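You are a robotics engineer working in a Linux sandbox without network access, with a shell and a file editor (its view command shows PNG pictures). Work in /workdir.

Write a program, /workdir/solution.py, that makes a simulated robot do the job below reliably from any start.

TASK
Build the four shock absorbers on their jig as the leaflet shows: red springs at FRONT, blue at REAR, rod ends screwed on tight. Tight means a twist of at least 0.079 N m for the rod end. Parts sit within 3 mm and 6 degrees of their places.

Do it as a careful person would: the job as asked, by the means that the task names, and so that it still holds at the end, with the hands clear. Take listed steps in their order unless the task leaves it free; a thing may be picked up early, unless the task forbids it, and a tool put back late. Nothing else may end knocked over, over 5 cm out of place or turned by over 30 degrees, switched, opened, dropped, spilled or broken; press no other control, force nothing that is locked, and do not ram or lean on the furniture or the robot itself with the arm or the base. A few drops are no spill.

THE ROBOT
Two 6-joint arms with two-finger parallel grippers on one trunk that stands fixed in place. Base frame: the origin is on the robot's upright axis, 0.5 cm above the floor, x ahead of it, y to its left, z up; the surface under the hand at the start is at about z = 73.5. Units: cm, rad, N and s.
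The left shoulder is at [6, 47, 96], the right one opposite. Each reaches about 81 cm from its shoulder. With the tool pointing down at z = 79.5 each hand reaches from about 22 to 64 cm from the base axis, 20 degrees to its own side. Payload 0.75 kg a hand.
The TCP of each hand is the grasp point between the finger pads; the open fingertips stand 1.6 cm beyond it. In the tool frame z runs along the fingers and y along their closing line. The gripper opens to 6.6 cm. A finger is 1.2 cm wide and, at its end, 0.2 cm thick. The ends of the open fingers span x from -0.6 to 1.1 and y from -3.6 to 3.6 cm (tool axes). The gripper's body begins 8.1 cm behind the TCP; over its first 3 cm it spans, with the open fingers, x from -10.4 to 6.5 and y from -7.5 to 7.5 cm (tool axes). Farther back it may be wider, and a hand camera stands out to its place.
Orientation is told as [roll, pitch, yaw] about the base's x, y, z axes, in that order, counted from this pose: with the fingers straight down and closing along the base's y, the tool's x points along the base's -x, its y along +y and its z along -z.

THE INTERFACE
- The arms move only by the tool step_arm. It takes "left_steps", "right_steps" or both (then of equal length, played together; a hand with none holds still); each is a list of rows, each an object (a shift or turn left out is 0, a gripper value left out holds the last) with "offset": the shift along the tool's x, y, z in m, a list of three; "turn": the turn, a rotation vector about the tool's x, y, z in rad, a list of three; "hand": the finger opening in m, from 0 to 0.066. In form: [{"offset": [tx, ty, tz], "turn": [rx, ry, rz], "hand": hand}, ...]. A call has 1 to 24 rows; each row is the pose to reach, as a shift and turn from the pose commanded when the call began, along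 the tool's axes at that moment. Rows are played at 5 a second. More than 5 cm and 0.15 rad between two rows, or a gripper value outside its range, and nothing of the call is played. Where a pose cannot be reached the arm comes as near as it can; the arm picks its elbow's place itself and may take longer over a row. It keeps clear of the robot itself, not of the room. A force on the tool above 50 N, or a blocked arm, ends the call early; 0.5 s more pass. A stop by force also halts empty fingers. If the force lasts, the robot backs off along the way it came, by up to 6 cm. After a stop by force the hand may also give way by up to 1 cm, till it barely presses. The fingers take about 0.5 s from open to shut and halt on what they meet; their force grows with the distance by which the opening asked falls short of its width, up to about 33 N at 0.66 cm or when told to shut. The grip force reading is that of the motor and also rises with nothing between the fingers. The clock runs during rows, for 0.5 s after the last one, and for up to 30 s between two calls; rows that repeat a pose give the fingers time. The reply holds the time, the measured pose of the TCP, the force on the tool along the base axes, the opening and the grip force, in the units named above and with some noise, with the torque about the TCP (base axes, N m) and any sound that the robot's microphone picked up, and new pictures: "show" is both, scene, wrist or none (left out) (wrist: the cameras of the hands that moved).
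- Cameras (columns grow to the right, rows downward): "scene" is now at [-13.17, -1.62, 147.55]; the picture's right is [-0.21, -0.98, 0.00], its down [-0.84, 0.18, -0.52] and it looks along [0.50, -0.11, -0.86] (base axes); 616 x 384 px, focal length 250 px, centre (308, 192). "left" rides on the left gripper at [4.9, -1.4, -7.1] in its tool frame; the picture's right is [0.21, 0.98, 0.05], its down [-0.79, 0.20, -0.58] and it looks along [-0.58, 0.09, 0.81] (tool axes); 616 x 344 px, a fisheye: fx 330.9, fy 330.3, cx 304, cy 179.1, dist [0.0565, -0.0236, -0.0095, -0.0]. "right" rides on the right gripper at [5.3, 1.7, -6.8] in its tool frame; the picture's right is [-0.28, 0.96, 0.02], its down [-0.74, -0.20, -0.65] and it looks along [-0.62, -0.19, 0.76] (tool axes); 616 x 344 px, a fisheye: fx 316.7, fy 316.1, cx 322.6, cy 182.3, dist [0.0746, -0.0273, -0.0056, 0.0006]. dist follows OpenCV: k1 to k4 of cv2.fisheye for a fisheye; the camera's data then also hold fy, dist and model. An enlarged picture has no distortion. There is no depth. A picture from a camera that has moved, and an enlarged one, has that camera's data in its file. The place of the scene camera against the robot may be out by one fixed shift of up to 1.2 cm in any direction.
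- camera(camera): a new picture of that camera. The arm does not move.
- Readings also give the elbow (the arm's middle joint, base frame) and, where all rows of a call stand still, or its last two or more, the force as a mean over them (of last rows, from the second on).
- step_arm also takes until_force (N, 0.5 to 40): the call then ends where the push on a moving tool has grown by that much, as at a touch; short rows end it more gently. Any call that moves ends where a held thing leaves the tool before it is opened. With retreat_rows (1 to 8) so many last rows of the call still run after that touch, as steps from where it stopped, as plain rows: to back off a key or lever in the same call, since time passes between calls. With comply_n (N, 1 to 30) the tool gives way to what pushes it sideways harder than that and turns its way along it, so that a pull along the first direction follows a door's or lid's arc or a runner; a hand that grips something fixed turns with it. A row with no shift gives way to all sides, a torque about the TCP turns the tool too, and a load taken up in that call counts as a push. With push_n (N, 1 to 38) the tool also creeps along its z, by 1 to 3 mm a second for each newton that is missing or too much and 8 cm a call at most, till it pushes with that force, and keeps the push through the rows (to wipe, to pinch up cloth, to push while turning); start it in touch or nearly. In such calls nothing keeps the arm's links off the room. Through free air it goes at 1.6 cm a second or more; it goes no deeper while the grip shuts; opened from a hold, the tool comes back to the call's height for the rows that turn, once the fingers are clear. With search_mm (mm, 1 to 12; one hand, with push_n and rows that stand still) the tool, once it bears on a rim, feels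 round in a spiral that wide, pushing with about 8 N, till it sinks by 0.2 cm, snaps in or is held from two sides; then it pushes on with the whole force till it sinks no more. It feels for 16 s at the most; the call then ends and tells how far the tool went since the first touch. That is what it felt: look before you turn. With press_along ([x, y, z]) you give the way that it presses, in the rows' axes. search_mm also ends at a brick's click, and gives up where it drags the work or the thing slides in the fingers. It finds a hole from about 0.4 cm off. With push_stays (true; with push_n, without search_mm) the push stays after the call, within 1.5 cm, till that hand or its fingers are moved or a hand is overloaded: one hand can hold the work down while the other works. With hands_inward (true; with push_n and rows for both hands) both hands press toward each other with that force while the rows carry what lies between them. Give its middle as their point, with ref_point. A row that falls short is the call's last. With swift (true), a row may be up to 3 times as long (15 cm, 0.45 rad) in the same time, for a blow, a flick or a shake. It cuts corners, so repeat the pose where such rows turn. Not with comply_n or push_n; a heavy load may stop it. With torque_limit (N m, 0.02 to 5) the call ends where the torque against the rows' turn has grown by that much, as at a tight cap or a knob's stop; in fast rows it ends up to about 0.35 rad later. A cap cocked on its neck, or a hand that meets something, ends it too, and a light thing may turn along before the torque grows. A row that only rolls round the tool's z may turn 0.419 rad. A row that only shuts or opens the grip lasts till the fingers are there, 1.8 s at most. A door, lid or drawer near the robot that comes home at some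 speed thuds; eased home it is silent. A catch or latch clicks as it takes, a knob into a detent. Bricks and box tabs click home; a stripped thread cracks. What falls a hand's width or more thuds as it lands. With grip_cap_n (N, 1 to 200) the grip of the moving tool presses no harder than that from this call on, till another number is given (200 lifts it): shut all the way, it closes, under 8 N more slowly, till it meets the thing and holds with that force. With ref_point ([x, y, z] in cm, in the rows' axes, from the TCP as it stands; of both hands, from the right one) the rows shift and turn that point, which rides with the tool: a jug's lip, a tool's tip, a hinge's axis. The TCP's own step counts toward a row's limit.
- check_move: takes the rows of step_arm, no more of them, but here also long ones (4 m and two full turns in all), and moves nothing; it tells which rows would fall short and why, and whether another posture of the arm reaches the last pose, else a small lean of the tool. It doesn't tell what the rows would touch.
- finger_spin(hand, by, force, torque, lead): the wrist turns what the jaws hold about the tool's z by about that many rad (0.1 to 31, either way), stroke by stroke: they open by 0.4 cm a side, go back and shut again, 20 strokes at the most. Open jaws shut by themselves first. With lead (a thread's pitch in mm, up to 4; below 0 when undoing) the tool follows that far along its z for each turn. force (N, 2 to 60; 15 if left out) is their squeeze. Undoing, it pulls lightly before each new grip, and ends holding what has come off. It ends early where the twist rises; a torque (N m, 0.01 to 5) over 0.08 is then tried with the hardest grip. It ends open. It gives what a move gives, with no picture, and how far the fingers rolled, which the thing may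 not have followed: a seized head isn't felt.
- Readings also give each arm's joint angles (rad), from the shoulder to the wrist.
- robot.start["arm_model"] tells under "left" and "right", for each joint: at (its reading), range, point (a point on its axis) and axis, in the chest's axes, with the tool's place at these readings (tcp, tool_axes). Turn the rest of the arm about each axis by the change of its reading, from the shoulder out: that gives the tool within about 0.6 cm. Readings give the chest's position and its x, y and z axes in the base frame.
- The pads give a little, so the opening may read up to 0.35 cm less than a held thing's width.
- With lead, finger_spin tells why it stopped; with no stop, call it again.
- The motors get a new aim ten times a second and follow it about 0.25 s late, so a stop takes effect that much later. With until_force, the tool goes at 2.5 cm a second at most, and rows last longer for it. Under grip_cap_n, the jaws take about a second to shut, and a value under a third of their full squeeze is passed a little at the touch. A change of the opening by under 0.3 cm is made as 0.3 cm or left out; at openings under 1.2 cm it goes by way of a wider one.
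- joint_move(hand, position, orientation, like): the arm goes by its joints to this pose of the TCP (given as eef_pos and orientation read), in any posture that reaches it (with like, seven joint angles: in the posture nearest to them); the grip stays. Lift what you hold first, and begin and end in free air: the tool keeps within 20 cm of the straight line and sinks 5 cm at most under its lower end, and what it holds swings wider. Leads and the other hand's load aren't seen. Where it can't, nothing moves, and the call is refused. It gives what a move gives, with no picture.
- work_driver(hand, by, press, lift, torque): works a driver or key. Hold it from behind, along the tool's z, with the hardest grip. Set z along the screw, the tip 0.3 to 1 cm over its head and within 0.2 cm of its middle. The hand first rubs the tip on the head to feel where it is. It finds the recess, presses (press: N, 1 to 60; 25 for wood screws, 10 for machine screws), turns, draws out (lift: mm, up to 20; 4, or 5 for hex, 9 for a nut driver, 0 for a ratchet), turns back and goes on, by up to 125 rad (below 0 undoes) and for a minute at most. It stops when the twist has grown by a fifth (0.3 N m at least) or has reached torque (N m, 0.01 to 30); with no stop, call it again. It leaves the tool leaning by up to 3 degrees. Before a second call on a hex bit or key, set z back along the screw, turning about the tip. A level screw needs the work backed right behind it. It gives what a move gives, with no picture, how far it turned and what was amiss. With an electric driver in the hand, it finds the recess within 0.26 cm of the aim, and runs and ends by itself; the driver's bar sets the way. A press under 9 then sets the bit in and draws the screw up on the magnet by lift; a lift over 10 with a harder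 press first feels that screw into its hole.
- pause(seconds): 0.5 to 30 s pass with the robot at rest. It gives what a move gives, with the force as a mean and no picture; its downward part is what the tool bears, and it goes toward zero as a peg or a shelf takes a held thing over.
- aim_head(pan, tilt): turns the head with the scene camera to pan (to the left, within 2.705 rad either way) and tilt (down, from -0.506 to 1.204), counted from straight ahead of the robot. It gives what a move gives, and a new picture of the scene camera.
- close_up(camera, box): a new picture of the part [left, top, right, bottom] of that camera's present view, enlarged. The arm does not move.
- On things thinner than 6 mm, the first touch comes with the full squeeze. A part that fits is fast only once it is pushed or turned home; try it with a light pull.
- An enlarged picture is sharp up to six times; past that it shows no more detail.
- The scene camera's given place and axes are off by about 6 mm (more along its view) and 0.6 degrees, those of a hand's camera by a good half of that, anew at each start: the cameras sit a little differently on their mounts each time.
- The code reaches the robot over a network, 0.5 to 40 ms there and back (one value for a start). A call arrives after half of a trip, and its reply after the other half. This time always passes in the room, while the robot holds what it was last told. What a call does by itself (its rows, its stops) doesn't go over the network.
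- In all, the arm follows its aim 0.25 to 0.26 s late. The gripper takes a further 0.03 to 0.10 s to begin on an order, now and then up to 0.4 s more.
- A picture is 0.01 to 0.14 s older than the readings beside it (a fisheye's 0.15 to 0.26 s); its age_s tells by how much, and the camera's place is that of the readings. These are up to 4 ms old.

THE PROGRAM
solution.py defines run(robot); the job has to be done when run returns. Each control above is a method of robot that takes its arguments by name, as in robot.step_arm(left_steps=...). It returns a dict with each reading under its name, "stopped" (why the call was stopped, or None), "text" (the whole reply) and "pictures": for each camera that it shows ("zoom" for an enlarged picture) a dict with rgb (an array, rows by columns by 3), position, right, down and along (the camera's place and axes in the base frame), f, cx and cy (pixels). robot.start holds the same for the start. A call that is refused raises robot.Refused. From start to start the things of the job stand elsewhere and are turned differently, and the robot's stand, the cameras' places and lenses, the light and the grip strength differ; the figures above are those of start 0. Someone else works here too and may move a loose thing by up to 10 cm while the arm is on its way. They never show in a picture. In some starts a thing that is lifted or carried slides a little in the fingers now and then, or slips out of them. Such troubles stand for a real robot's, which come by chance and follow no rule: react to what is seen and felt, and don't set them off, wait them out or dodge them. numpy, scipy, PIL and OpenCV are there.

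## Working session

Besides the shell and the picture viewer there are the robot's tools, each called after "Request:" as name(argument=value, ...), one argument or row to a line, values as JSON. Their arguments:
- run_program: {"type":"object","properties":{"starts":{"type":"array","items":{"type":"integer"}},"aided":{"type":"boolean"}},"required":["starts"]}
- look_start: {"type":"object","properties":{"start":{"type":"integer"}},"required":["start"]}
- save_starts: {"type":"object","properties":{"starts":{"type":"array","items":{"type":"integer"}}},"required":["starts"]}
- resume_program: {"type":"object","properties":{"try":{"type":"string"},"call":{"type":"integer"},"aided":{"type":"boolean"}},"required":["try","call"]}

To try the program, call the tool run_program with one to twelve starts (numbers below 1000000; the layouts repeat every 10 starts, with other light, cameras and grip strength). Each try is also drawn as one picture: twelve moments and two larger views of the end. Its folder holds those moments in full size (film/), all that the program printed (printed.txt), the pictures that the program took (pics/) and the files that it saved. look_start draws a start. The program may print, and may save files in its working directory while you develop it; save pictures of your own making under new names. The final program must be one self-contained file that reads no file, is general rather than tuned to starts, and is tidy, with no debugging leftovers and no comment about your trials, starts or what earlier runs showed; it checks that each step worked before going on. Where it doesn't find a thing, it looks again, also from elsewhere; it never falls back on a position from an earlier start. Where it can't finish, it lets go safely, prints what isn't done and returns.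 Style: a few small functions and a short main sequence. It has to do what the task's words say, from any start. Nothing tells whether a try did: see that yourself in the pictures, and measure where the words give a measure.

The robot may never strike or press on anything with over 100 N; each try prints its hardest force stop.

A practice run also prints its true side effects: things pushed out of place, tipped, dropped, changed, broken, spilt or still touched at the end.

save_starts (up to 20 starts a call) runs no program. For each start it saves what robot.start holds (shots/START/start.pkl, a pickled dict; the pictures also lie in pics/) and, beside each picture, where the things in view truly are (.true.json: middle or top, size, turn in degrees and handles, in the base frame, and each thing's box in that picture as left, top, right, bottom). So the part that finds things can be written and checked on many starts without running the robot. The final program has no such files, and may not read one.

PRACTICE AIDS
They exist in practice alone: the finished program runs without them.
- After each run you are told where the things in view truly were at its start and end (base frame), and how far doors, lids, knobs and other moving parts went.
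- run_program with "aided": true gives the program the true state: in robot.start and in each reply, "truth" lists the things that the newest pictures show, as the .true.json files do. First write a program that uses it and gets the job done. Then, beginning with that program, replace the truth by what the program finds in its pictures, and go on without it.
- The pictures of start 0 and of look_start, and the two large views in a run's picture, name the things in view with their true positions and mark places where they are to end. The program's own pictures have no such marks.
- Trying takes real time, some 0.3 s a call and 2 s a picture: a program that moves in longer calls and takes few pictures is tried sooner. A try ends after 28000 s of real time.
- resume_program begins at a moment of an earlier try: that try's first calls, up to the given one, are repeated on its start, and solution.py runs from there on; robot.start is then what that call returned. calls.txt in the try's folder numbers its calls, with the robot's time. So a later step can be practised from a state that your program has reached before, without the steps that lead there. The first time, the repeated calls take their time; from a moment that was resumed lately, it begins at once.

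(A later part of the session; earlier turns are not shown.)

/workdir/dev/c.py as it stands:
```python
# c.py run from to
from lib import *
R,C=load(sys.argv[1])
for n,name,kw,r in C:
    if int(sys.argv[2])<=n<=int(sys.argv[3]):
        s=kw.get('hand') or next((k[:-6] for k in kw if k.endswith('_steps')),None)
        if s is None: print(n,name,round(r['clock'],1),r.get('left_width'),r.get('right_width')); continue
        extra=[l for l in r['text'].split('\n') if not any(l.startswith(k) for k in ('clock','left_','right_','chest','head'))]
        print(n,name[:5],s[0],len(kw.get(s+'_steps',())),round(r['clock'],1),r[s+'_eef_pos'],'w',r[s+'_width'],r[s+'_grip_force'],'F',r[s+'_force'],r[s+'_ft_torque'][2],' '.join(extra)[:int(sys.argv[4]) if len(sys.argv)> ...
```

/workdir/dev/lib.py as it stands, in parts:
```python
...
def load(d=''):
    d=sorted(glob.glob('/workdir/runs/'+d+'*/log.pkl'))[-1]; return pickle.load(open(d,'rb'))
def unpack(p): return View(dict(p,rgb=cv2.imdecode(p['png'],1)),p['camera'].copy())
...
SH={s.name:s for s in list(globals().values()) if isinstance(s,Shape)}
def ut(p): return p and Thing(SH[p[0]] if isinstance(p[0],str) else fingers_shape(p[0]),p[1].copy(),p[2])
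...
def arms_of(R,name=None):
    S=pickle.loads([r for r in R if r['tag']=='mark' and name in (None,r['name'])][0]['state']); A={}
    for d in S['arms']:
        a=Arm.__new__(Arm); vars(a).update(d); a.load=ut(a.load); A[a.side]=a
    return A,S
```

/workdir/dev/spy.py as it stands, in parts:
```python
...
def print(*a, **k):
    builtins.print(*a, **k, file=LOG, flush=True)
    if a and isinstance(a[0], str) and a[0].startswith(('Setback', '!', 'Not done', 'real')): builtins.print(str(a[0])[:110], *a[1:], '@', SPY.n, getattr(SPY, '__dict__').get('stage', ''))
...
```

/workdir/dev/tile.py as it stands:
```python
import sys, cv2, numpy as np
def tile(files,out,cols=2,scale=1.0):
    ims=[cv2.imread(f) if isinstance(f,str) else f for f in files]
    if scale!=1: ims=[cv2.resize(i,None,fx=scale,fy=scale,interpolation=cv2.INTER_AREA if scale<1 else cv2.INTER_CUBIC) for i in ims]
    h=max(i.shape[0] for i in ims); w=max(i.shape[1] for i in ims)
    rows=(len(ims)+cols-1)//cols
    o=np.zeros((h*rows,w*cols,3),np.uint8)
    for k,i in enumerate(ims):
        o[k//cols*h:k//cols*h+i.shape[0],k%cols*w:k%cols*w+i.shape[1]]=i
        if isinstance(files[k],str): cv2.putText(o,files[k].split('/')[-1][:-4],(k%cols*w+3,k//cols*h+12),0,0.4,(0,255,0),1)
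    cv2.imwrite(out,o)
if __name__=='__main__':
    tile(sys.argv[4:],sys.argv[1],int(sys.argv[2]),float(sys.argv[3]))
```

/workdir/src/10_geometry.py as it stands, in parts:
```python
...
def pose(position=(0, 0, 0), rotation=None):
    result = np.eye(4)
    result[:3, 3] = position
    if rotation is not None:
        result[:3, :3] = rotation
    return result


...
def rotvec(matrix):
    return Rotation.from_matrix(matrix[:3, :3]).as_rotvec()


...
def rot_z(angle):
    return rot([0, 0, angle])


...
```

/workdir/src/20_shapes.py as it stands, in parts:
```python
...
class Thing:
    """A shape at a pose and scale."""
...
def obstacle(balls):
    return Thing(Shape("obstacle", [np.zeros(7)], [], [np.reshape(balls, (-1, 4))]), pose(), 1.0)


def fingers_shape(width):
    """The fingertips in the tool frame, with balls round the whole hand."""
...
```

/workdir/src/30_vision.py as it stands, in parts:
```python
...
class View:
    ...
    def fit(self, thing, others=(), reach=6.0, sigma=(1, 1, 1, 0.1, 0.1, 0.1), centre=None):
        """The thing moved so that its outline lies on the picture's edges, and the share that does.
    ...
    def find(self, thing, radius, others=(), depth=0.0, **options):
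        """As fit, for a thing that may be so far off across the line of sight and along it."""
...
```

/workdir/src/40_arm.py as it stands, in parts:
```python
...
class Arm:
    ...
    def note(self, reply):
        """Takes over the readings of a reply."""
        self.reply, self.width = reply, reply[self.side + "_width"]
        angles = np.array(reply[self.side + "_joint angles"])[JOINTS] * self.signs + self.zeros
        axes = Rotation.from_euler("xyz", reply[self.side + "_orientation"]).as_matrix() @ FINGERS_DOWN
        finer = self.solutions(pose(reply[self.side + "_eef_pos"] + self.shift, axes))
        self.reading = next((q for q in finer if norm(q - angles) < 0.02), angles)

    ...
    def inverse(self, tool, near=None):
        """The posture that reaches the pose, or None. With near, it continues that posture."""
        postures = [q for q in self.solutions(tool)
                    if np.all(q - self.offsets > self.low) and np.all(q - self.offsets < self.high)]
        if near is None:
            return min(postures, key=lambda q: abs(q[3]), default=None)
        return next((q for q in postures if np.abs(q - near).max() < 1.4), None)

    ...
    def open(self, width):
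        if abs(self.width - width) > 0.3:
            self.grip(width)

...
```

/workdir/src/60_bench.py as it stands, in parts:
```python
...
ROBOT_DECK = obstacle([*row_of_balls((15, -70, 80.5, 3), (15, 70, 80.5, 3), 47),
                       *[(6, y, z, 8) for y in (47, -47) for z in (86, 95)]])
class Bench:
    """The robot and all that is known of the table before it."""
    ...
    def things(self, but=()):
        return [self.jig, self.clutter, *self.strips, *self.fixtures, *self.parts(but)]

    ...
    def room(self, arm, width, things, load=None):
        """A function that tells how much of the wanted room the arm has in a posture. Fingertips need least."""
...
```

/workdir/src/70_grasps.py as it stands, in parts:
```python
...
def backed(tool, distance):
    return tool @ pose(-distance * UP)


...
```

```bash
cd /workdir/dev; cat > t4.py <<'E'
from lib import *
run=sys.argv[1]; R,C=load('029_start'+run); A,S=arms_of(R); jig=ut(S['jig']); out=[]
if run=='5': print(C[-1][3]['left_joint angles'],C[-1][3]['left_force'],C[-1][2]['like'])
for r in R:
    if r['tag']!='pose': continue
    v=unpack(r['view']); a=A[r['side']]; a.note(r['reply'])
    f,s=v.find(jig,3.5,[a.fingers],1.5,sigma=[5]*6); f,s=v.fit(f,[a.fingers],sigma=[5]*6)
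    cam=jig.pose@inv(f.pose)@v.camera; tool=cam@inv(a.mount)
    if s>.5: out.append((r['side'],r['q'],cam,s,r['reply'],tool,a.tool))
pickle.dump(out,open('pose%s.pkl'%run,'wb'))
for side,q,cam,s,rep,tool,bel in sorted(out,key=lambda o:(o[0],o[1][2])):
    Z=rot_z(-q[0]); print(side[0],q.round(2),(Z@(tool-bel)[:3,3]).round(1),np.degrees(Z@rotvec(tool@inv(bel))).round(1))
for a in A.values(): print(a.side,a.offsets,a.shift)
E
(OMP_NUM_THREADS=1 timeout 500 python3 t4.py 5 > s1.txt 2>&1 & OMP_NUM_THREADS=1 timeout 500 python3 t4.py 3 > s2.txt 2>&1; wait); cat s1.txt | sed 's/  */ /g;s/\[ /[/g;s/ \]/]/g'
```

```text
[0.51, 1.025, 0.0, 0.585, 0.625, 1.365, -1.431] [0.0, 0.0, -3.8] [0.5102549574643584, 0.7139517730671696, 0.0, 0.5629211158929255, 0.6287363961940637, 1.3673434869827603, -1.4261310993358376]
l [-0.76 1.21 0.22 -0.12 1.58 0.53] [-0.1 -0. 0.] [-0.1 0.1 0.1]
l [-1.05 1.27 0.25 0.26 1.51 -1.23] [-0.1 -0.1 -0.] [0.2 0.1 0.1]
l [-0.71 1.17 0.27 -0.18 1.56 0.77] [-0.1 -0. 0.] [-0. 0.1 0.2]
l [-1.16 1.16 0.34 0.33 1.59 -1.4] [-0. -0.1 -0.] [-0. 0.2 0.2]
l [-0.62 1.25 0.35 -0.49 1.31 1.17] [-0. 0.1 0.] [-0.1 0.2 0.2]
l [-0.93 1.14 0.37 0.06 1.57 -1.03] [-0.1 -0.1 0.] [0.1 0.1 0.1]
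l [-0.51 1.26 0.37 -0.62 1.37 1.43] [-0. -0. -0.1] [-0.2 0.1 0.2]
l [-0.98 1.09 0.41 0.09 1.55 -0.96] [-0.1 -0.1 0.] [0.1 0.1 0.1]
l [-1.12 1.07 0.41 0.23 1.56 -1.19] [-0. -0.1 -0.] [0.1 0.1 0.2]
l [-0.55 1.2 0.43 -0.56 1.33 1.32] [-0.1 0. -0.] [-0.2 0. 0.1]
l [-0.98 1.13 0.45 0.17 1.48 -1.23] [-0. -0.1 -0.] [0.2 0.2 0.1]
l [-1.17 1.17 0.46 0.39 1.42 -1.33] [-0. -0. -0.] [-0.1 0.2 0.1]
l [-0.98 1.14 0.46 0.12 1.37 -0.8] [-0.1 -0.1 -0.] [0.3 0.1 0.1]
l [-1.18 1.23 0.48 0.5 1.28 -1.32] [-0.1 -0. 0.] [-0.1 0.2 0.1]
l [-1.16 1.05 0.48 0.27 1.47 -1.13] [-0. -0. 0.] [-0.1 0.1 0.1]
l [-0.89 1.1 0.51 0.03 1.43 -0.68] [-0.1 -0.1 0.] [0.2 -0. 0.]
l [-0.6 0.93 0.63 -0.2 1.48 0.99] [0. -0. 0.] [-0. 0.1 -0.]
l [-0.54 1.1 0.71 -0.56 1.18 1.37] [-0.1 0. -0.] [-0. 0.1 0.1]
l [-0.56 1. 0.81 -0.42 1.16 1.22] [-0.1 0. 0.] [0. 0.1 0.1]
l [-0.58 1.01 0.84 -0.66 1.02 1.29] [-0.1 0.1 0.1] [-0. 0.2 0.1]
l [-0.6 0.88 0.96 -0.43 1.06 1.07] [-0. 0. 0.] [0.1 0.1 0.1]
l [-1.02 0.81 1.13 0.24 0.84 -0.66] [-0. -0.1 0.] [0.1 0.1 0.1]
l [-0.43 0.68 1.38 -0.69 0.85 1.4] [-0.1 -0. 0.1] [0.3 -0.2 0.2]
l [-0.72 0.55 1.46 -0.16 0.75 0.3] [-0.1 -0.1 -0.1] [0.4 -0.4 0.]
l [-0.7 0.58 1.52 -0.4 0.57 0.66] [-0.1 -0.1 -0.] [0.3 -0.4 0.]
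l [-0.65 0.59 1.6 -0.57 0.47 0.87] [-0.1 -0.1 -0.1] [0.3 -0.5 0.]
r [0.99 1.19 0.22 -0.22 1.73 1.16] [0.3 -1.4 -0.2] [-0.1 0. -1.1]
r [0.87 1.21 0.24 -0.09 1.7 0.65] [0.4 -1.4 -0.2] [-0.1 -0. -1.2]
r [0.51 1.22 0.25 0.32 1.64 -1.3] [0.9 -1.6 -0.4] [0.3 0.2 -1.4]
r [0.97 1.18 0.31 -0.25 1.72 1.47] [0.2 -0.9 -0.1] [-0.2 0. -0.8]
r [0.45 1.25 0.37 0.34 1.61 -1.58] [0.6 -1.1 -0.3] [0.3 0.3 -1.2]
r [0.92 1.04 0.41 -0.15 1.74 1.28] [-0. -0.3 -0.] [-0.1 0. -0.5]
r [1.03 1.21 0.41 -0.4 1.59 1.52] [-0.1 -0.1 -0.1] [-0.1 -0. -0.4]
r [1.11 1.18 0.43 -0.46 1.56 1.44] [-0.1 0. -0.] [0. 0.1 -0.2]
r [0.43 1.14 0.44 0.33 1.61 -1.5] [0.4 -0.8 -0.2] [0.1 0.1 -0.9]
r [0.5 1.03 0.44 0.04 1.73 -1.4] [0.4 -0.8 -0.2] [0.3 0.2 -0.8]
r [0.98 1.05 0.44 -0.21 1.66 1.19] [-0.1 0.1 -0.] [-0.1 0. -0.2]
r [0.94 1.05 0.45 -0.2 1.69 1.37] [-0.1 0.1 -0.1] [-0.1 -0. -0.3]
r [0.64 1.12 0.48 0.1 1.51 -0.94] [0.2 -0.6 -0.1] [0.1 0.1 -0.7]
r [0.44 1.18 0.48 0.35 1.55 -1.58] [0.4 -0.6 -0.2] [0.1 0.2 -0.7]
r [0.95 0.96 0.71 -0.23 1.46 1.12] [-0.1 0.1 -0.] [-0.2 -0. -0.1]
r [0.39 1.05 0.83 0.58 1.29 -1.59] [-0.1 -0. -0.2] [0.2 0.2 -0.2]
r [0.34 0.88 0.84 0.32 1.45 -1.5] [0. -0.1 -0.2] [0.3 0.2 -0.1]
r [0.79 0.76 1.04 -0.08 1.23 0.18] [-0.1 0.1 0.1] [-0.2 -0.2 -0.1]
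r [0.8 0.63 1.14 -0.13 1.34 0.63] [0. 0.1 0.1] [-0.2 0. -0.2]
r [0.75 0.8 1.15 -0.08 1.01 0.11] [-0.1 0.1 -0.] [-0.3 -0.2 -0.1]
r [0.49 0.68 1.26 0.32 1.05 -1.04] [-0. -0. 0.1] [-0.1 -0. -0.1]
r [0.6 0.76 1.31 0.43 0.78 -0.96] [-0.1 -0. 0.] [-0.2 -0.2 -0.1]
r [0.54 0.5 1.52 0.11 0.91 -0.49] [-0.1 0.1 0.] [-0.1 -0.4 -0.]
r [0.93 0.57 1.53 -0.47 0.84 1.01] [0.1 0.1 0.1] [-0.1 0.1 -0.1]
r [0.6 0.55 1.55 0.18 0.74 -0.51] [-0. 0.1 0.] [-0.2 -0.3 -0.1]
r [0.64 0.36 1.73 0.01 0.74 -0.12] [-0. 0.1 0.] [-0.1 -0.2 0.]
left [-0.001 -0.001 0.001 0.057 0.004 -0.04] [0.066 -0.057 -0.123]
right [0.003 0.001 -0.002 0.046 -0.076 0.001] [-0.066 0.057 0.123]
```

```bash
cd /workdir/dev; cat > t5.py <<'E'
from lib import *
for run in '35':
    out=pickle.load(open('pose%s.pkl'%run,'rb'))
    for side,q,cam,s,rep,tool,bel in out:
        e=(tool-bel)[:3,3]
        if norm(e)>.3 or (run=='5' and side=='right'): print(run,side[0],rep['clock'],q.round(2),e.round(1),np.degrees(rotvec(tool@inv(bel))).round(1),(tool[:3,3]-rep[side+'_eef_pos']).round(1),np.round(rep[side+'_mean force']),round(s,2))
E
timeout 100 python3 t5.py| sed 's/  */ /g;s/\[ /[/g;s/ \]/]/g'; tail -2 s2.txt; head -1 ../runs/029*/log.txt
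```

```text
5 r 86.3 [0.39 1.05 0.83 0.58 1.29 -1.59] [-0.1 -0. -0.2] [0.1 0.2 -0.2] [1.1 1.2 0.3] [-14. -7. 2.] 0.79
5 r 88.6 [0.45 1.25 0.37 0.34 1.61 -1.58] [1.1 -0.7 -0.3] [0.1 0.4 -1.2] [1.9 1. 0.1] [-21. -11. -1.] 0.83
5 r 90.6 [0.44 1.18 0.48 0.35 1.55 -1.58] [0.6 -0.4 -0.2] [0. 0.2 -0.7] [1.5 1.2 0.2] [24. 11. -1.] 0.83
5 r 92.5 [0.43 1.14 0.44 0.33 1.61 -1.5] [0.7 -0.5 -0.2] [0. 0.1 -0.9] [1.6 1.1 0.2] [-1. -0. -6.] 0.85
5 r 94.8 [0.34 0.88 0.84 0.32 1.45 -1.5] [0. -0.1 -0.2] [0.2 0.3 -0.1] [1.1 1.4 0.3] [19. 7. 1.] 0.86
5 r 97.1 [0.5 1.03 0.44 0.04 1.73 -1.4] [0.7 -0.5 -0.2] [0.2 0.4 -0.8] [1.4 1.3 -0.1] [-20. -11. -5.] 0.86
5 r 99.2 [0.51 1.22 0.25 0.32 1.64 -1.3] [1.6 -1. -0.4] [0.1 0.3 -1.4] [2.3 0.7 0.2] [-19. -10. -2.] 0.83
5 r 102.2 [0.49 0.68 1.26 0.32 1.05 -1.04] [0. -0.1 0.1] [-0.1 -0.1 -0.1] [1. 1.3 0.7] [13. 7. -1.] 0.9
5 r 104.3 [0.6 0.76 1.31 0.43 0.78 -0.96] [-0. -0. 0.] [-0. -0.3 -0.1] [1. 1.1 0.8] [3. 1. 4.] 0.84
5 r 107.1 [0.64 1.12 0.48 0.1 1.51 -0.94] [0.5 -0.4 -0.1] [-0. 0.1 -0.7] [1. 1.5 0.3] [-18. -14. -2.] 0.9
5 r 110.1 [0.6 0.55 1.55 0.18 0.74 -0.51] [-0.1 0. 0.] [-0. -0.4 -0.1] [0.8 1.4 0.8] [10. 7. -2.] 0.77
5 r 112.2 [0.54 0.5 1.52 0.11 0.91 -0.49] [-0.1 0. 0.] [0.1 -0.4 -0.] [0.8 1.5 0.6] [-1. 1. -7.] 0.6
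5 r 114.2 [0.64 0.36 1.73 0.01 0.74 -0.12] [-0.1 0.1 0.] [0. -0.2 0.] [0.6 1.6 0.7] [10. 6. -1.] 0.73
5 r 116.7 [0.75 0.8 1.15 -0.08 1.01 0.11] [-0.1 0. -0.] [-0.1 -0.4 -0.1] [0.3 1.8 0.4] [-10. -10. -0.] 0.74
5 r 118.8 [0.79 0.76 1.04 -0.08 1.23 0.18] [-0.1 0. 0.1] [-0. -0.3 -0.1] [0.1 1.9 0.4] [-0. -1. -6.] 0.78
5 r 121.0 [0.8 0.63 1.14 -0.13 1.34 0.63] [-0.1 0.1 0.1] [-0.2 -0.2 -0.2] [0.2 2. 0.2] [11. 10. -0.] 0.89
5 r 123.8 [0.87 1.21 0.24 -0.09 1.7 0.65] [1.3 -0.6 -0.2] [-0.1 -0.1 -1.2] [1.4 1.3 -0.1] [-14. -17. -3.] 0.87
5 r 127.2 [0.93 0.57 1.53 -0.47 0.84 1.01] [-0. 0.1 0.1] [-0.1 0. -0.1] [-0.3 2. 0.2] [8. 10. -2.] 0.85
5 r 129.9 [0.95 0.96 0.71 -0.23 1.46 1.12] [-0.1 -0. -0.] [-0.1 -0.2 -0.1] [-0.2 1.9 0.] [-11. -16. -3.] 0.89
5 r 132.3 [0.99 1.19 0.22 -0.22 1.73 1.16] [1.3 -0.5 -0.2] [-0.1 -0. -1.1] [1.2 1.4 -0.2] [-11. -16. -3.] 0.86
5 r 134.3 [0.98 1.05 0.44 -0.21 1.66 1.19] [-0.1 -0. -0.] [-0.1 -0.1 -0.2] [-0.2 1.9 -0.] [15. 22. 3.] 0.87
5 r 136.2 [0.92 1.04 0.41 -0.15 1.74 1.28] [0.2 -0.2 -0.] [-0.1 -0.1 -0.5] [0.2 1.8 -0.] [7. 9. -1.] 0.85
5 r 138.2 [0.94 1.05 0.45 -0.2 1.69 1.37] [-0.1 -0.1 -0.1] [-0.1 -0.1 -0.3] [-0.2 1.9 -0.1] [3. 3. 5.] 0.87
5 r 140.3 [1.11 1.18 0.43 -0.46 1.56 1.44] [-0.1 -0.1 -0.] [-0.1 0.1 -0.2] [-0.4 1.8 -0.3] [-10. -19. -0.] 0.78
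5 r 142.3 [0.97 1.18 0.31 -0.25 1.72 1.47] [0.8 -0.4 -0.1] [-0.1 -0.2 -0.8] [0.8 1.6 -0.3] [-2. -2. -6.] 0.87
5 r 144.3 [1.03 1.21 0.41 -0.4 1.59 1.52] [0. -0.2 -0.1] [-0. -0.1 -0.4] [-0.1 1.8 -0.3] [2. 3. 4.] 0.84
left [ 0.001 -0.004  0.004 -0.001  0.023 -0.039] [ 0.104 -0.113 -0.019]
right [ 0.003 -0.002 -0.002 -0.006  0.015  0.006] [-0.104  0.113  0.019]
==> ../runs/029_start3/log.txt <==
jig [46.81 -2.48 74.95] 0.938 [6, 6] 0.39

==> ../runs/029_start5/log.txt <==
jig [50.61 -4.88 74.2 ] 0.994 [6, 6] 0.47
```

```bash
cd /workdir/dev; cat >> lib.py <<'E'
def ut(p): return obstacle(p[0]) if p and isinstance(p[0],np.ndarray) else p and Thing(SH[p[0]] if isinstance(p[0],str) else fingers_shape(p[0]),p[1].copy(),p[2])
def bench_at(R,name):
    A,s=arms_of(R,name); b=Bench.__new__(Bench); b.arms=list(A.values())
    b.jig=ut(s['jig']); b.scale=b.jig.scale; b.table=s['table']; b.loose=[ut(p) for p in s['loose']]; b.fixtures=[ut(p) for p in s['fixtures']]; b.stacks=[[ut(p) for p in x] for x in s['stacks']]
    b.examined=[]; b.top=s['top']; b.clutter=ut(s['clutter']); b.strips=[ut(p) for p in s['strips']]; return b
class SPY: n=0; clock=0
def rec(*a,**k): pass
E
cat > t2.py <<'E'
from lib import *
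for run,name in (('028_start3','collar 1 try 1'),('028_start9','rod end 2 try 3')):
    R,C=load(run); b=bench_at(R,name); a=b.arms[1]; print(a.posture,a.width,a.tool[:3,3],a.tool[:3,2],b.arms[0].posture)
    for t in b.things():
        r=b.room(a,a.width,[t,ROBOT_DECK])(a.posture)
        if r<2: print(t.shape.name,t.middle,r)
    print([a.inverse(backed(a.tool,d),a.posture) for d in (1,2,3,4)])
E
timeout 100 python3 t2.py; grep -A14 "no free way" ../runs/028_start3/log.txt | head -24 | grep -v "\^\|~"; python3 c.py 028_start3 580 591 0;  python3 c.py 028_start9 1170 1178 0
```

```text
[ 0.79   1.1    2.112  0.168 -1.701  0.013] 3.93 [ 39.784 -17.364  81.203] [0.811 0.582 0.061] [ 0.873 -0.121  1.769 -0.002  1.49   0.025]
jig [46.81  -2.506 75.56 ] -1.2911373226698297
obstacle [0. 0. 0.] -1.2911373226698297
peg strip [ 29.249 -23.282  75.048] -1.2911373226698297
obstacle [0. 0. 0.] -1.2911373226698297
obstacle [0. 0. 0.] -1.2911373226698297
red spring [62.988 25.396 77.15 ] -1.2911373226698297
red spring [52.683 10.271 77.15 ] -1.2911373226698297
blue spring [61.286  5.015 77.149] -1.2911373226698297
blue spring [52.788 19.572 77.15 ] -1.2911373226698297
cup [39.902 -9.085 74.945] -1.2911373226698297
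cup [ 43.044 -46.141  74.944] -1.2911373226698297
cup [ 42.382 -22.011  74.944] -1.2911373226698297
cup [ 63.143 -23.013  74.944] -1.2911373226698297
collar [ 30.589 -10.754  74.829] -1.2911373226698297
collar [ 64.795 -11.072  74.828] -1.2911373226698297
collar [35.539 -1.598 74.829] -1.2911373226698297
collar [ 59.144 -14.328  74.828] -1.2911373226698297
rod end [ 32.053 -29.167  76.328] -1.2911373226698297
rod end [ 29.172 -24.101  76.329] -1.2911373226698297
rod end [ 53.542 -21.382  74.88 ] -1.2911373226698297
rod end [ 32.32  -21.741  75.027] -1.2911373226698297
damper [47.052  7.339 80.015] -1.2911373226698297
damper [46.891  0.776 80.015] -1.2911373226698297
damper [46.729 -5.788 80.015] -1.2911373226698297
damper [ 46.567 -12.351  80.015] -1.2911373226698297
[array([ 0.797,  1.105,  2.142,  0.176, -1.736,  0.019]), None, None, None]
[ 0.583  1.297  0.228  0.592  1.515 -1.394] 2.29 [50.665 -4.121 89.215] [-0.228  0.517 -0.825] [ 0.873 -0.135  1.777  0.003  1.497  0.024]
[array([ 0.574,  1.29 ,  0.213,  0.592,  1.538, -1.39 ]), None, None, None]
Setback: the right arm finds no free way
Traceback (most recent call last):
  File "solution.py", line 1682, in persist
    recover(bench)
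  File "solution.py", line 1661, in recover
    overview(bench)
  File "solution.py", line 1566, in overview
    bench.park(arm)
  File "solution.py", line 1033, in park
    self.travel(arm, parked(arm))
  File "solution.py", line 1027, in travel
    raise Setback(f"the {arm.side} arm finds no free way")
<run_path>.Setback: the right arm finds no free way

-- collar 1 try 1 call 590 t 684
Setback: the right arm cannot reach that far
Traceback (most recent call last):
  File "solution.py", line 1682, in persist
    recover(bench)
580 step_ r 5 670.2 [46.14, -13.18, 81.35] w 1.73 32.8 F [-9.4, -8.7, 10.2] 0.03 
581 step_ r 2 672.0 [46.14, -13.18, 81.36] w 3.13 0.1 F [0.4, 1.0, 0.5] -0.03 
582 step_ r 6 673.7 [43.05, -15.57, 81.29] w 3.13 0.0 F [5.6, 4.7, -4.5] 0.02 
584 pause 674.9 6.6 3.13
585 pause 675.9 6.6 3.13
586 step_ r 2 677.5 [43.04, -15.57, 81.3] w 3.93 0.0 F [-1.4, -0.4, 2.2] -0.04 
587 step_ r 7 679.4 [39.97, -17.73, 81.38] w 3.93 0.2 F [4.8, 5.8, 3.0] -0.02 
588 joint l 0 680.4 [38.74, -3.61, 88.57] w 6.6 0.0 F [1.8, -4.5, -4.7] 0.23 
589 joint l 0 682.2 [53.43, 36.48, 98.51] w 6.6 0.2 F [10.9, -1.4, -0.9] 0.17 
590 joint l 0 684.0 [23.27, 67.54, 104.1] w 6.6 0.1 F [5.6, 5.1, 1.3] -0.03 
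591 pause 686.0 6.6 3.93
1170 joint r 0 1315.8 [51.28, -47.94, 101.56] w 2.29 0.1 F [-11.5, 1.2, -2.8] 0.08 
1171 joint r 0 1317.2 [51.08, -7.11, 92.48] w 2.29 0.0 F [-15.5, -9.8, -0.9] 0.18 
1172 pause 1318.2 6.61 2.29
1174 step_ r 8 1320.5 [51.48, -3.12, 89.48] w 2.29 0.0 F [-19.9, -13.0, -1.0] -0.19 
1176 pause 1321.6 6.61 2.29
1177 pause 1322.6 6.61 2.29
1178 step_ r 2 1323.5 [51.46, -3.23, 89.12] w 3.1 0.1 F [8.1, 5.0, 3.0] 0.14 
```

```bash
cd /workdir && wc -l src/*.py dev/*.py && cat src/10_geometry.py src/20_shapes.py
```

```text
   105 src/10_geometry.py
   167 src/20_shapes.py
   142 src/30_vision.py
   237 src/40_arm.py
   115 src/50_calibration.py
   179 src/55_survey.py
   123 src/60_bench.py
   117 src/70_grasps.py
   168 src/75_handling.py
   210 src/78_fitting.py
   133 src/80_job.py
    91 dev/base0.py
     9 dev/c.py
    10 dev/cal1.py
    19 dev/cal10.py
    45 dev/cal2.py
    28 dev/cal3.py
    28 dev/cal4.py
    24 dev/cal5.py
    24 dev/cal6.py
    16 dev/cal7.py
    18 dev/cal8.py
    20 dev/cal9.py
     9 dev/ed.py
    32 dev/efit.py
     2 dev/exp.py
    27 dev/fing.py
    39 dev/fing2.py
    22 dev/fr.py
    24 dev/kin.py
    98 dev/lib.py
    18 dev/m1.py
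    19 dev/m2.py
    20 dev/m3.py
     7 dev/m4.py
     6 dev/m5.py
    17 dev/m6.py
    21 dev/m7.py
     9 dev/m_pan.py
    19 dev/mkpan.py
    20 dev/mkpan2.py
    19 dev/mont.py
    23 dev/ortho.py
     7 dev/res.py
    42 dev/sf1.py
    24 dev/sf2.py
    25 dev/sf3.py
    26 dev/sf4.py
    23 dev/sf5.py
    21 dev/sf6.py
    13 dev/sf7.py
     5 dev/show.py
    61 dev/sim.py
    60 dev/spy.py
     1 dev/state.py
    18 dev/sv1.py
    14 dev/sv2.py
    15 dev/t.py
     7 dev/t2.py
    19 dev/t3.py
    13 dev/t4.py
     6 dev/t5.py
    13 dev/tile.py
    13 dev/v.py
  2905 total
"""Builds four shock absorbers on their jig with two soft arms, guided by the cameras.

Lengths are in cm, angles in rad, poses are 4 x 4 matrices in the base frame.
"""
import itertools

import cv2
import numpy as np
from numpy.linalg import inv, norm
from scipy.ndimage import binary_erosion, binary_fill_holes
from scipy.optimize import least_squares
from scipy.spatial.distance import cdist
from scipy.spatial.transform import Rotation


class Setback(Exception):
    """A step did not work."""


# ---------------------------------------------------------------- geometry

UP = np.array([0.0, 0.0, 1.0])
AZIMUTHS = np.arange(24) * np.pi / 12
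FINGERS_DOWN = np.diag([-1.0, 1.0, -1.0])


def pose(position=(0, 0, 0), rotation=None):
    result = np.eye(4)
    result[:3, 3] = position
    if rotation is not None:
        result[:3, :3] = rotation
    return result


def rot(vector):
    return cv2.Rodrigues(np.asarray(vector, float))[0]


def rotvec(matrix):
    return Rotation.from_matrix(matrix[:3, :3]).as_rotvec()


def rot_y(angle):
    return rot([0, angle, 0])


def rot_z(angle):
    return rot([0, 0, angle])


def unit(vectors):
    return vectors / (norm(vectors, axis=-1, keepdims=True) + 1e-12)


def wrap(angle, period=2 * np.pi):
    return (angle + period / 2) % period - period / 2


def heading(vector):
    return np.arctan2(vector[1], vector[0])


def tilt(frame):
    return np.arccos(np.clip(frame[2, 2], -1, 1))


def swing(start, end):
    """The least turn that takes one direction into the other."""
    axis = np.cross(start, end)
    return unit(axis) * np.arctan2(norm(axis), np.dot(start, end))


def apply(frame, points):
    return np.asarray(points, float) @ frame[:3, :3].T + frame[:3, 3]


def moved(frame, shift=(0, 0, 0), turn=(0, 0, 0), about=None):
    """The frame turned about a point (its origin by default) and shifted, along the base axes."""
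    about = frame[:3, 3] if about is None else about
    rotation = rot(turn)
    return pose(about - rotation @ about + shift, rotation) @ frame


def raised(frame, height):
    return pose(height * UP) @ frame


def grid(*axes):
    return np.stack(np.meshgrid(*axes, indexing="ij"), -1).reshape(-1, len(axes))


def span(half, step):
    count = int(np.ceil(half / step))
    return np.arange(-count, count + 1) * step


def placed(frame, balls):
    """Balls are rows of a centre and a radius."""
    return np.c_[apply(frame, balls[:, :3]), balls[:, 3]]


def gap(balls, others):
    return (cdist(balls[:, :3], others[:, :3]) - balls[:, 3:] - others[:, 3]).min(initial=np.inf)


# ---------------------------------------------------------------- shapes
# An edge sample is a point, a tangent and the signed radius by which the edge is rounded.

def line(start, end, count, radius=0.0):
    start, end = np.array(start, float), np.array(end, float)
    points = np.linspace(start, end, count + 2)[1:-1]
    return np.vstack([np.c_[points, np.tile([*unit(end - start), side], (count, 1))]
                      for side in {radius, -radius}])


def circle(radius, height):
    angles = np.linspace(0, 2 * np.pi, int(12 + 26 * radius), endpoint=False)
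    cos, sin, zero = np.cos(angles), np.sin(angles), 0 * angles
    return np.c_[radius * cos, radius * sin, zero + height, -sin, cos, zero, zero]


def cylinder(radius, low, high):
    sides = line(low * UP, high * UP, int(2 + 5 * (high - low)), radius)
    return np.vstack([circle(radius, low), circle(radius, high), sides])


def rectangle(xs, ys, height):
    corners = np.array([(xs[i], ys[j], height) for i, j in ((0, 0), (1, 0), (1, 1), (0, 1), (0, 0))])
    return np.vstack([line(a, b, int(1.5 * norm(b - a)) + 3) for a, b in zip(corners, corners[1:])])


def block_edges(half, centre, radius=0.0):
    corners = grid(*[[radius - h, h - radius] for h in half]) + centre
    return np.vstack([line(a, b, int(1.5 * norm(b - a)) + 4, radius)
                      for a, b in itertools.combinations(corners, 2) if np.count_nonzero(a != b) == 1])


def block(half, centre, radius=0.0):
    """Inside test of a rounded block."""
    core = np.array(half) - radius - 0.01
    return lambda p: norm(np.maximum(np.abs(p - centre) - core, 0), axis=-1) <= radius


def tube(radius, low, high, bore=-1.0):
    """Inside test of a tube on the z axis."""
    def inside(p):
        distance = np.hypot(p[..., 0], p[..., 1])
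        return (distance > bore + 0.02) & (distance < radius - 0.02) & (p[..., 2] > low) & (p[..., 2] < high)
    return inside


def row_of_balls(start, end, count):
    return np.linspace(start, end, count)


class Shape:
    """Edges to look for, solids that hide edges, and balls to keep clear of."""

    def __init__(self, name, edges, solids, balls):
        self.name, self.edges, self.solids, self.balls = name, np.vstack(edges), solids, np.vstack(balls)
        self.height = self.edges[:, 2].max()


class Thing:
    """A shape at a pose and scale."""

    def __init__(self, shape, frame, scale):
        self.shape, self.pose, self.scale = shape, frame, scale

    def at(self, frame):
        return Thing(self.shape, frame, self.scale)

    def point(self, height):
        return apply(self.pose, height * self.scale * UP)

    @property
    def middle(self):
        return self.point(self.shape.height / 2)

    @property
    def balls(self):
        return placed(self.pose, self.shape.balls * self.scale)

    def contains(self, points):
        local = apply(inv(self.pose), points) / self.scale
        return np.any([inside(local) for inside in self.shape.solids], axis=0)


def obstacle(balls):
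    return Thing(Shape("obstacle", [np.zeros(7)], [], [np.reshape(balls, (-1, 4))]), pose(), 1.0)


def fingers_shape(width):
    """The fingertips in the tool frame, with balls round the whole hand."""
    edges, balls = [], [row_of_balls((x, -6, -10, 2.5), (x, 6, -10, 2.5), 5) for x in (-1.5, 1.5)]
    balls += [row_of_balls((0, 0, -14, 4.5), (0, 0, -20, 4.5), 3), (-8, -1.5, -13, 3.6), (-8, 1.5, -13, 3.6)]
    for side in (1, -1):
        tip, back, window = ((np.array(points) + (0, width / 2, 0)) * (1, side, 1) for points in (
            [(-0.156, -0.01, 1.6), (0.85, -0.01, 1.6), (0.85, 0.16, 1.6), (-0.156, 0.16, 1.6)],
            [(-1.2, 0.281, -1.4), (1.435, 0.281, -1.4), (1.45, 1.44, -1.4), (-1.3, 1.44, -1.4)],
            [(0.24, 0.164, -0.19), (-0.185, 0.281, -1.4), (0.47, 0.281, -1.4)]))
        edges += [line(a, b, 20) for a, b in zip(tip, back)] + [line(tip[0], tip[1], 14), line(tip[1], tip[2], 3)]
        edges += [line(window[0], corner, 10) for corner in window[1:]]
        for depth in (0.1, 0.45, 0.9, 1.5, 2.3, 3.3, 4.6, 6.2, 8.0):
            radius, flare = min(0.09 + 0.17 * depth, 1.2), min(depth, 6.2)
            y = side * (width / 2 + 0.07 * flare + radius)
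            balls.append(row_of_balls((radius - 0.2 - 0.4 * flare, y, 1.6 - depth, radius),
                                      (0.88 + 0.28 * flare - radius, y, 1.6 - depth, radius), 3))

    def inside(p):
        x, y, depth = p[..., 0], np.abs(p[..., 1]) - width / 2, 1.6 - p[..., 2]
        return ((depth > 0) & (depth < 7) & (y > 0.02 + 0.097 * depth) & (y < 0.13 + 0.427 * depth)
                & (x > -0.13 - 0.348 * depth) & (x < 0.82 + 0.195 * depth))
    return Shape("fingers", edges, [inside], balls)


def spring_shape(name):
    ends = [(0, 0.545), (5.305, 5.85)]
    edges = [circle(radius, height) for radius in (1.25, 1.095) for height in np.ravel(ends)]
    edges += [line(low * UP, high * UP, 4, 1.29) for low, high in ends]
    return Shape(name, edges, [tube(1.25, *end, 1.095) for end in ends],
                 [row_of_balls((0, 0, 0.8, 1.45), (0, 0, 5, 1.45), 4)])


def eye_edges(block_size, ring_height, ring_depth):
    """Edges of a flat eye with a metal ring on each face."""
    rings = [circle(radius, side * ring_depth) for radius in (0.346, 0.346, 0.142) for side in (1, -1)]
    return block_edges(*block_size), np.vstack(rings)[:, [0, 2, 1, 3, 5, 4, 6]] + np.eye(7)[2] * ring_height


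PLATE_THICKNESS, SOCKET_HEIGHT = 0.58, 1.3
PLATE = ((4.2, 14.99, PLATE_THICKNESS / 2), (-0.04, 0, -PLATE_THICKNESS / 2))
SOCKET_PLACES = np.array([(0, y, 0) for y in (10.5, 3.5, -3.5, -10.5)])
SOCKET_BLOCKS = [((1.15, 1.45, SOCKET_HEIGHT / 2), place + SOCKET_HEIGHT / 2 * UP) for place in SOCKET_PLACES]
SOCKET = Shape("socket", [block_edges(SOCKET_BLOCKS[0][0], SOCKET_HEIGHT / 2 * UP)], [tube(1, 0, 1)], [(0, 0, 0.3, 1.9)])
JIG = Shape("jig",
            [block_edges(*PLATE), rectangle((-3.59, -2), (1.8, 12.2), 0), rectangle((-3.59, -2), (-12.2, -1.8), 0),
             *[block_edges(*socket) for socket in SOCKET_BLOCKS],
             *[rectangle((-0.42, 0.42), (y - 0.75, y + 0.75), 1.14) for _, y, _ in SOCKET_PLACES]],
            [block(*PLATE), *[block(half - 0.08 * UP, centre - 0.08 * UP) for half, centre in SOCKET_BLOCKS]],
            [*[(*edge[:3], 0.45) for edge in rectangle((-3.9, 3.9), (-14.7, 14.7), -0.3)],
             *[(0, y, 0.3, 1.9) for _, y, _ in SOCKET_PLACES]])

STRIP_HEIGHT, STAND_FLOOR = 0.97, 0.62
BOARD = ((9.12, 2.47, STRIP_HEIGHT / 2), STRIP_HEIGHT / 2 * UP)
PEG_PLACES = np.array([(x, 0, STRIP_HEIGHT) for x in (-6.92, -2.31, 2.31, 6.92)])
STRIP = Shape("peg strip", [block_edges(*BOARD), *[line(peg, peg + 0.5 * UP, 4, 0.17) for peg in PEG_PLACES]],
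              [block(*BOARD)],
              [*[(*edge[:3], 0.45) for edge in rectangle((-8.7, 8.7), (-2.05, 2.05), 0.3)],
               *[(*peg + 0.3 * UP, 0.2) for peg in PEG_PLACES]])

COLLAR = Shape("collar", [cylinder(1.43, 0, 0.9), circle(1.075, 0.9), circle(1.015, 0.84), circle(1.015, 0.06)],
               [tube(1.43, 0, 0.9, 1.06)], [(0, 0, 0.1, 1.5)])
CUP_STEPS = [(1.07, 0, 0.35), (1.4, 0.35, 0.85), (0.7, 0.85, 1.15)]
CUP = Shape("cup", [*[cylinder(*step) for step in CUP_STEPS], circle(0.233, 1.15)],
            [tube(*step) for step in CUP_STEPS], [(0, 0, 0.1, 1.5)])
RED_SPRING, BLUE_SPRING = spring_shape("red spring"), spring_shape("blue spring")

ROD_HEAD, DAMPER_EYE = ((0.675, 0.346, 0.69), 1.7 * UP, 0.23), ((0.684, 0.372, 0.8), 0.8 * UP, 0.18)
ROD_END = Shape("rod end", [cylinder(0.52, 0, 1.02), circle(0.3, 0), *eye_edges(ROD_HEAD, 1.71, 0.35)],
                [tube(0.52, 0, 1.02), block(*ROD_HEAD)], [(0, 0, 0.55, 0.7), (0, 0, 1.75, 0.8)])

DAMPER_STEPS = [(1.3, 1.19, 2.14), (1, 2.19, 6.81), (0.595, 7, 7.3), (0.187, 7.4, 9.8), (0.187, 9.8, 10.52)]
DAMPER = Shape("damper",
               [*[cylinder(*step) for step in DAMPER_STEPS], circle(0.815, 7), circle(0.5, 7.4), circle(0.1, 10.6),
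                *eye_edges(DAMPER_EYE, 0.585, 0.433)],
               [*[tube(*step) for step in DAMPER_STEPS], tube(1.25, 2, 2.18), tube(0.815, 6, 7), tube(0.5, 7, 7.4),
                block(*DAMPER_EYE)],
               [(0, 0, 0.7, 0.8), row_of_balls((0, 0, 1.8, 1.3), (0, 0, 6.3, 1.1), 5),
                row_of_balls((0, 0, 7.5, 0.3), (0, 0, 10.4, 0.3), 6)])
```

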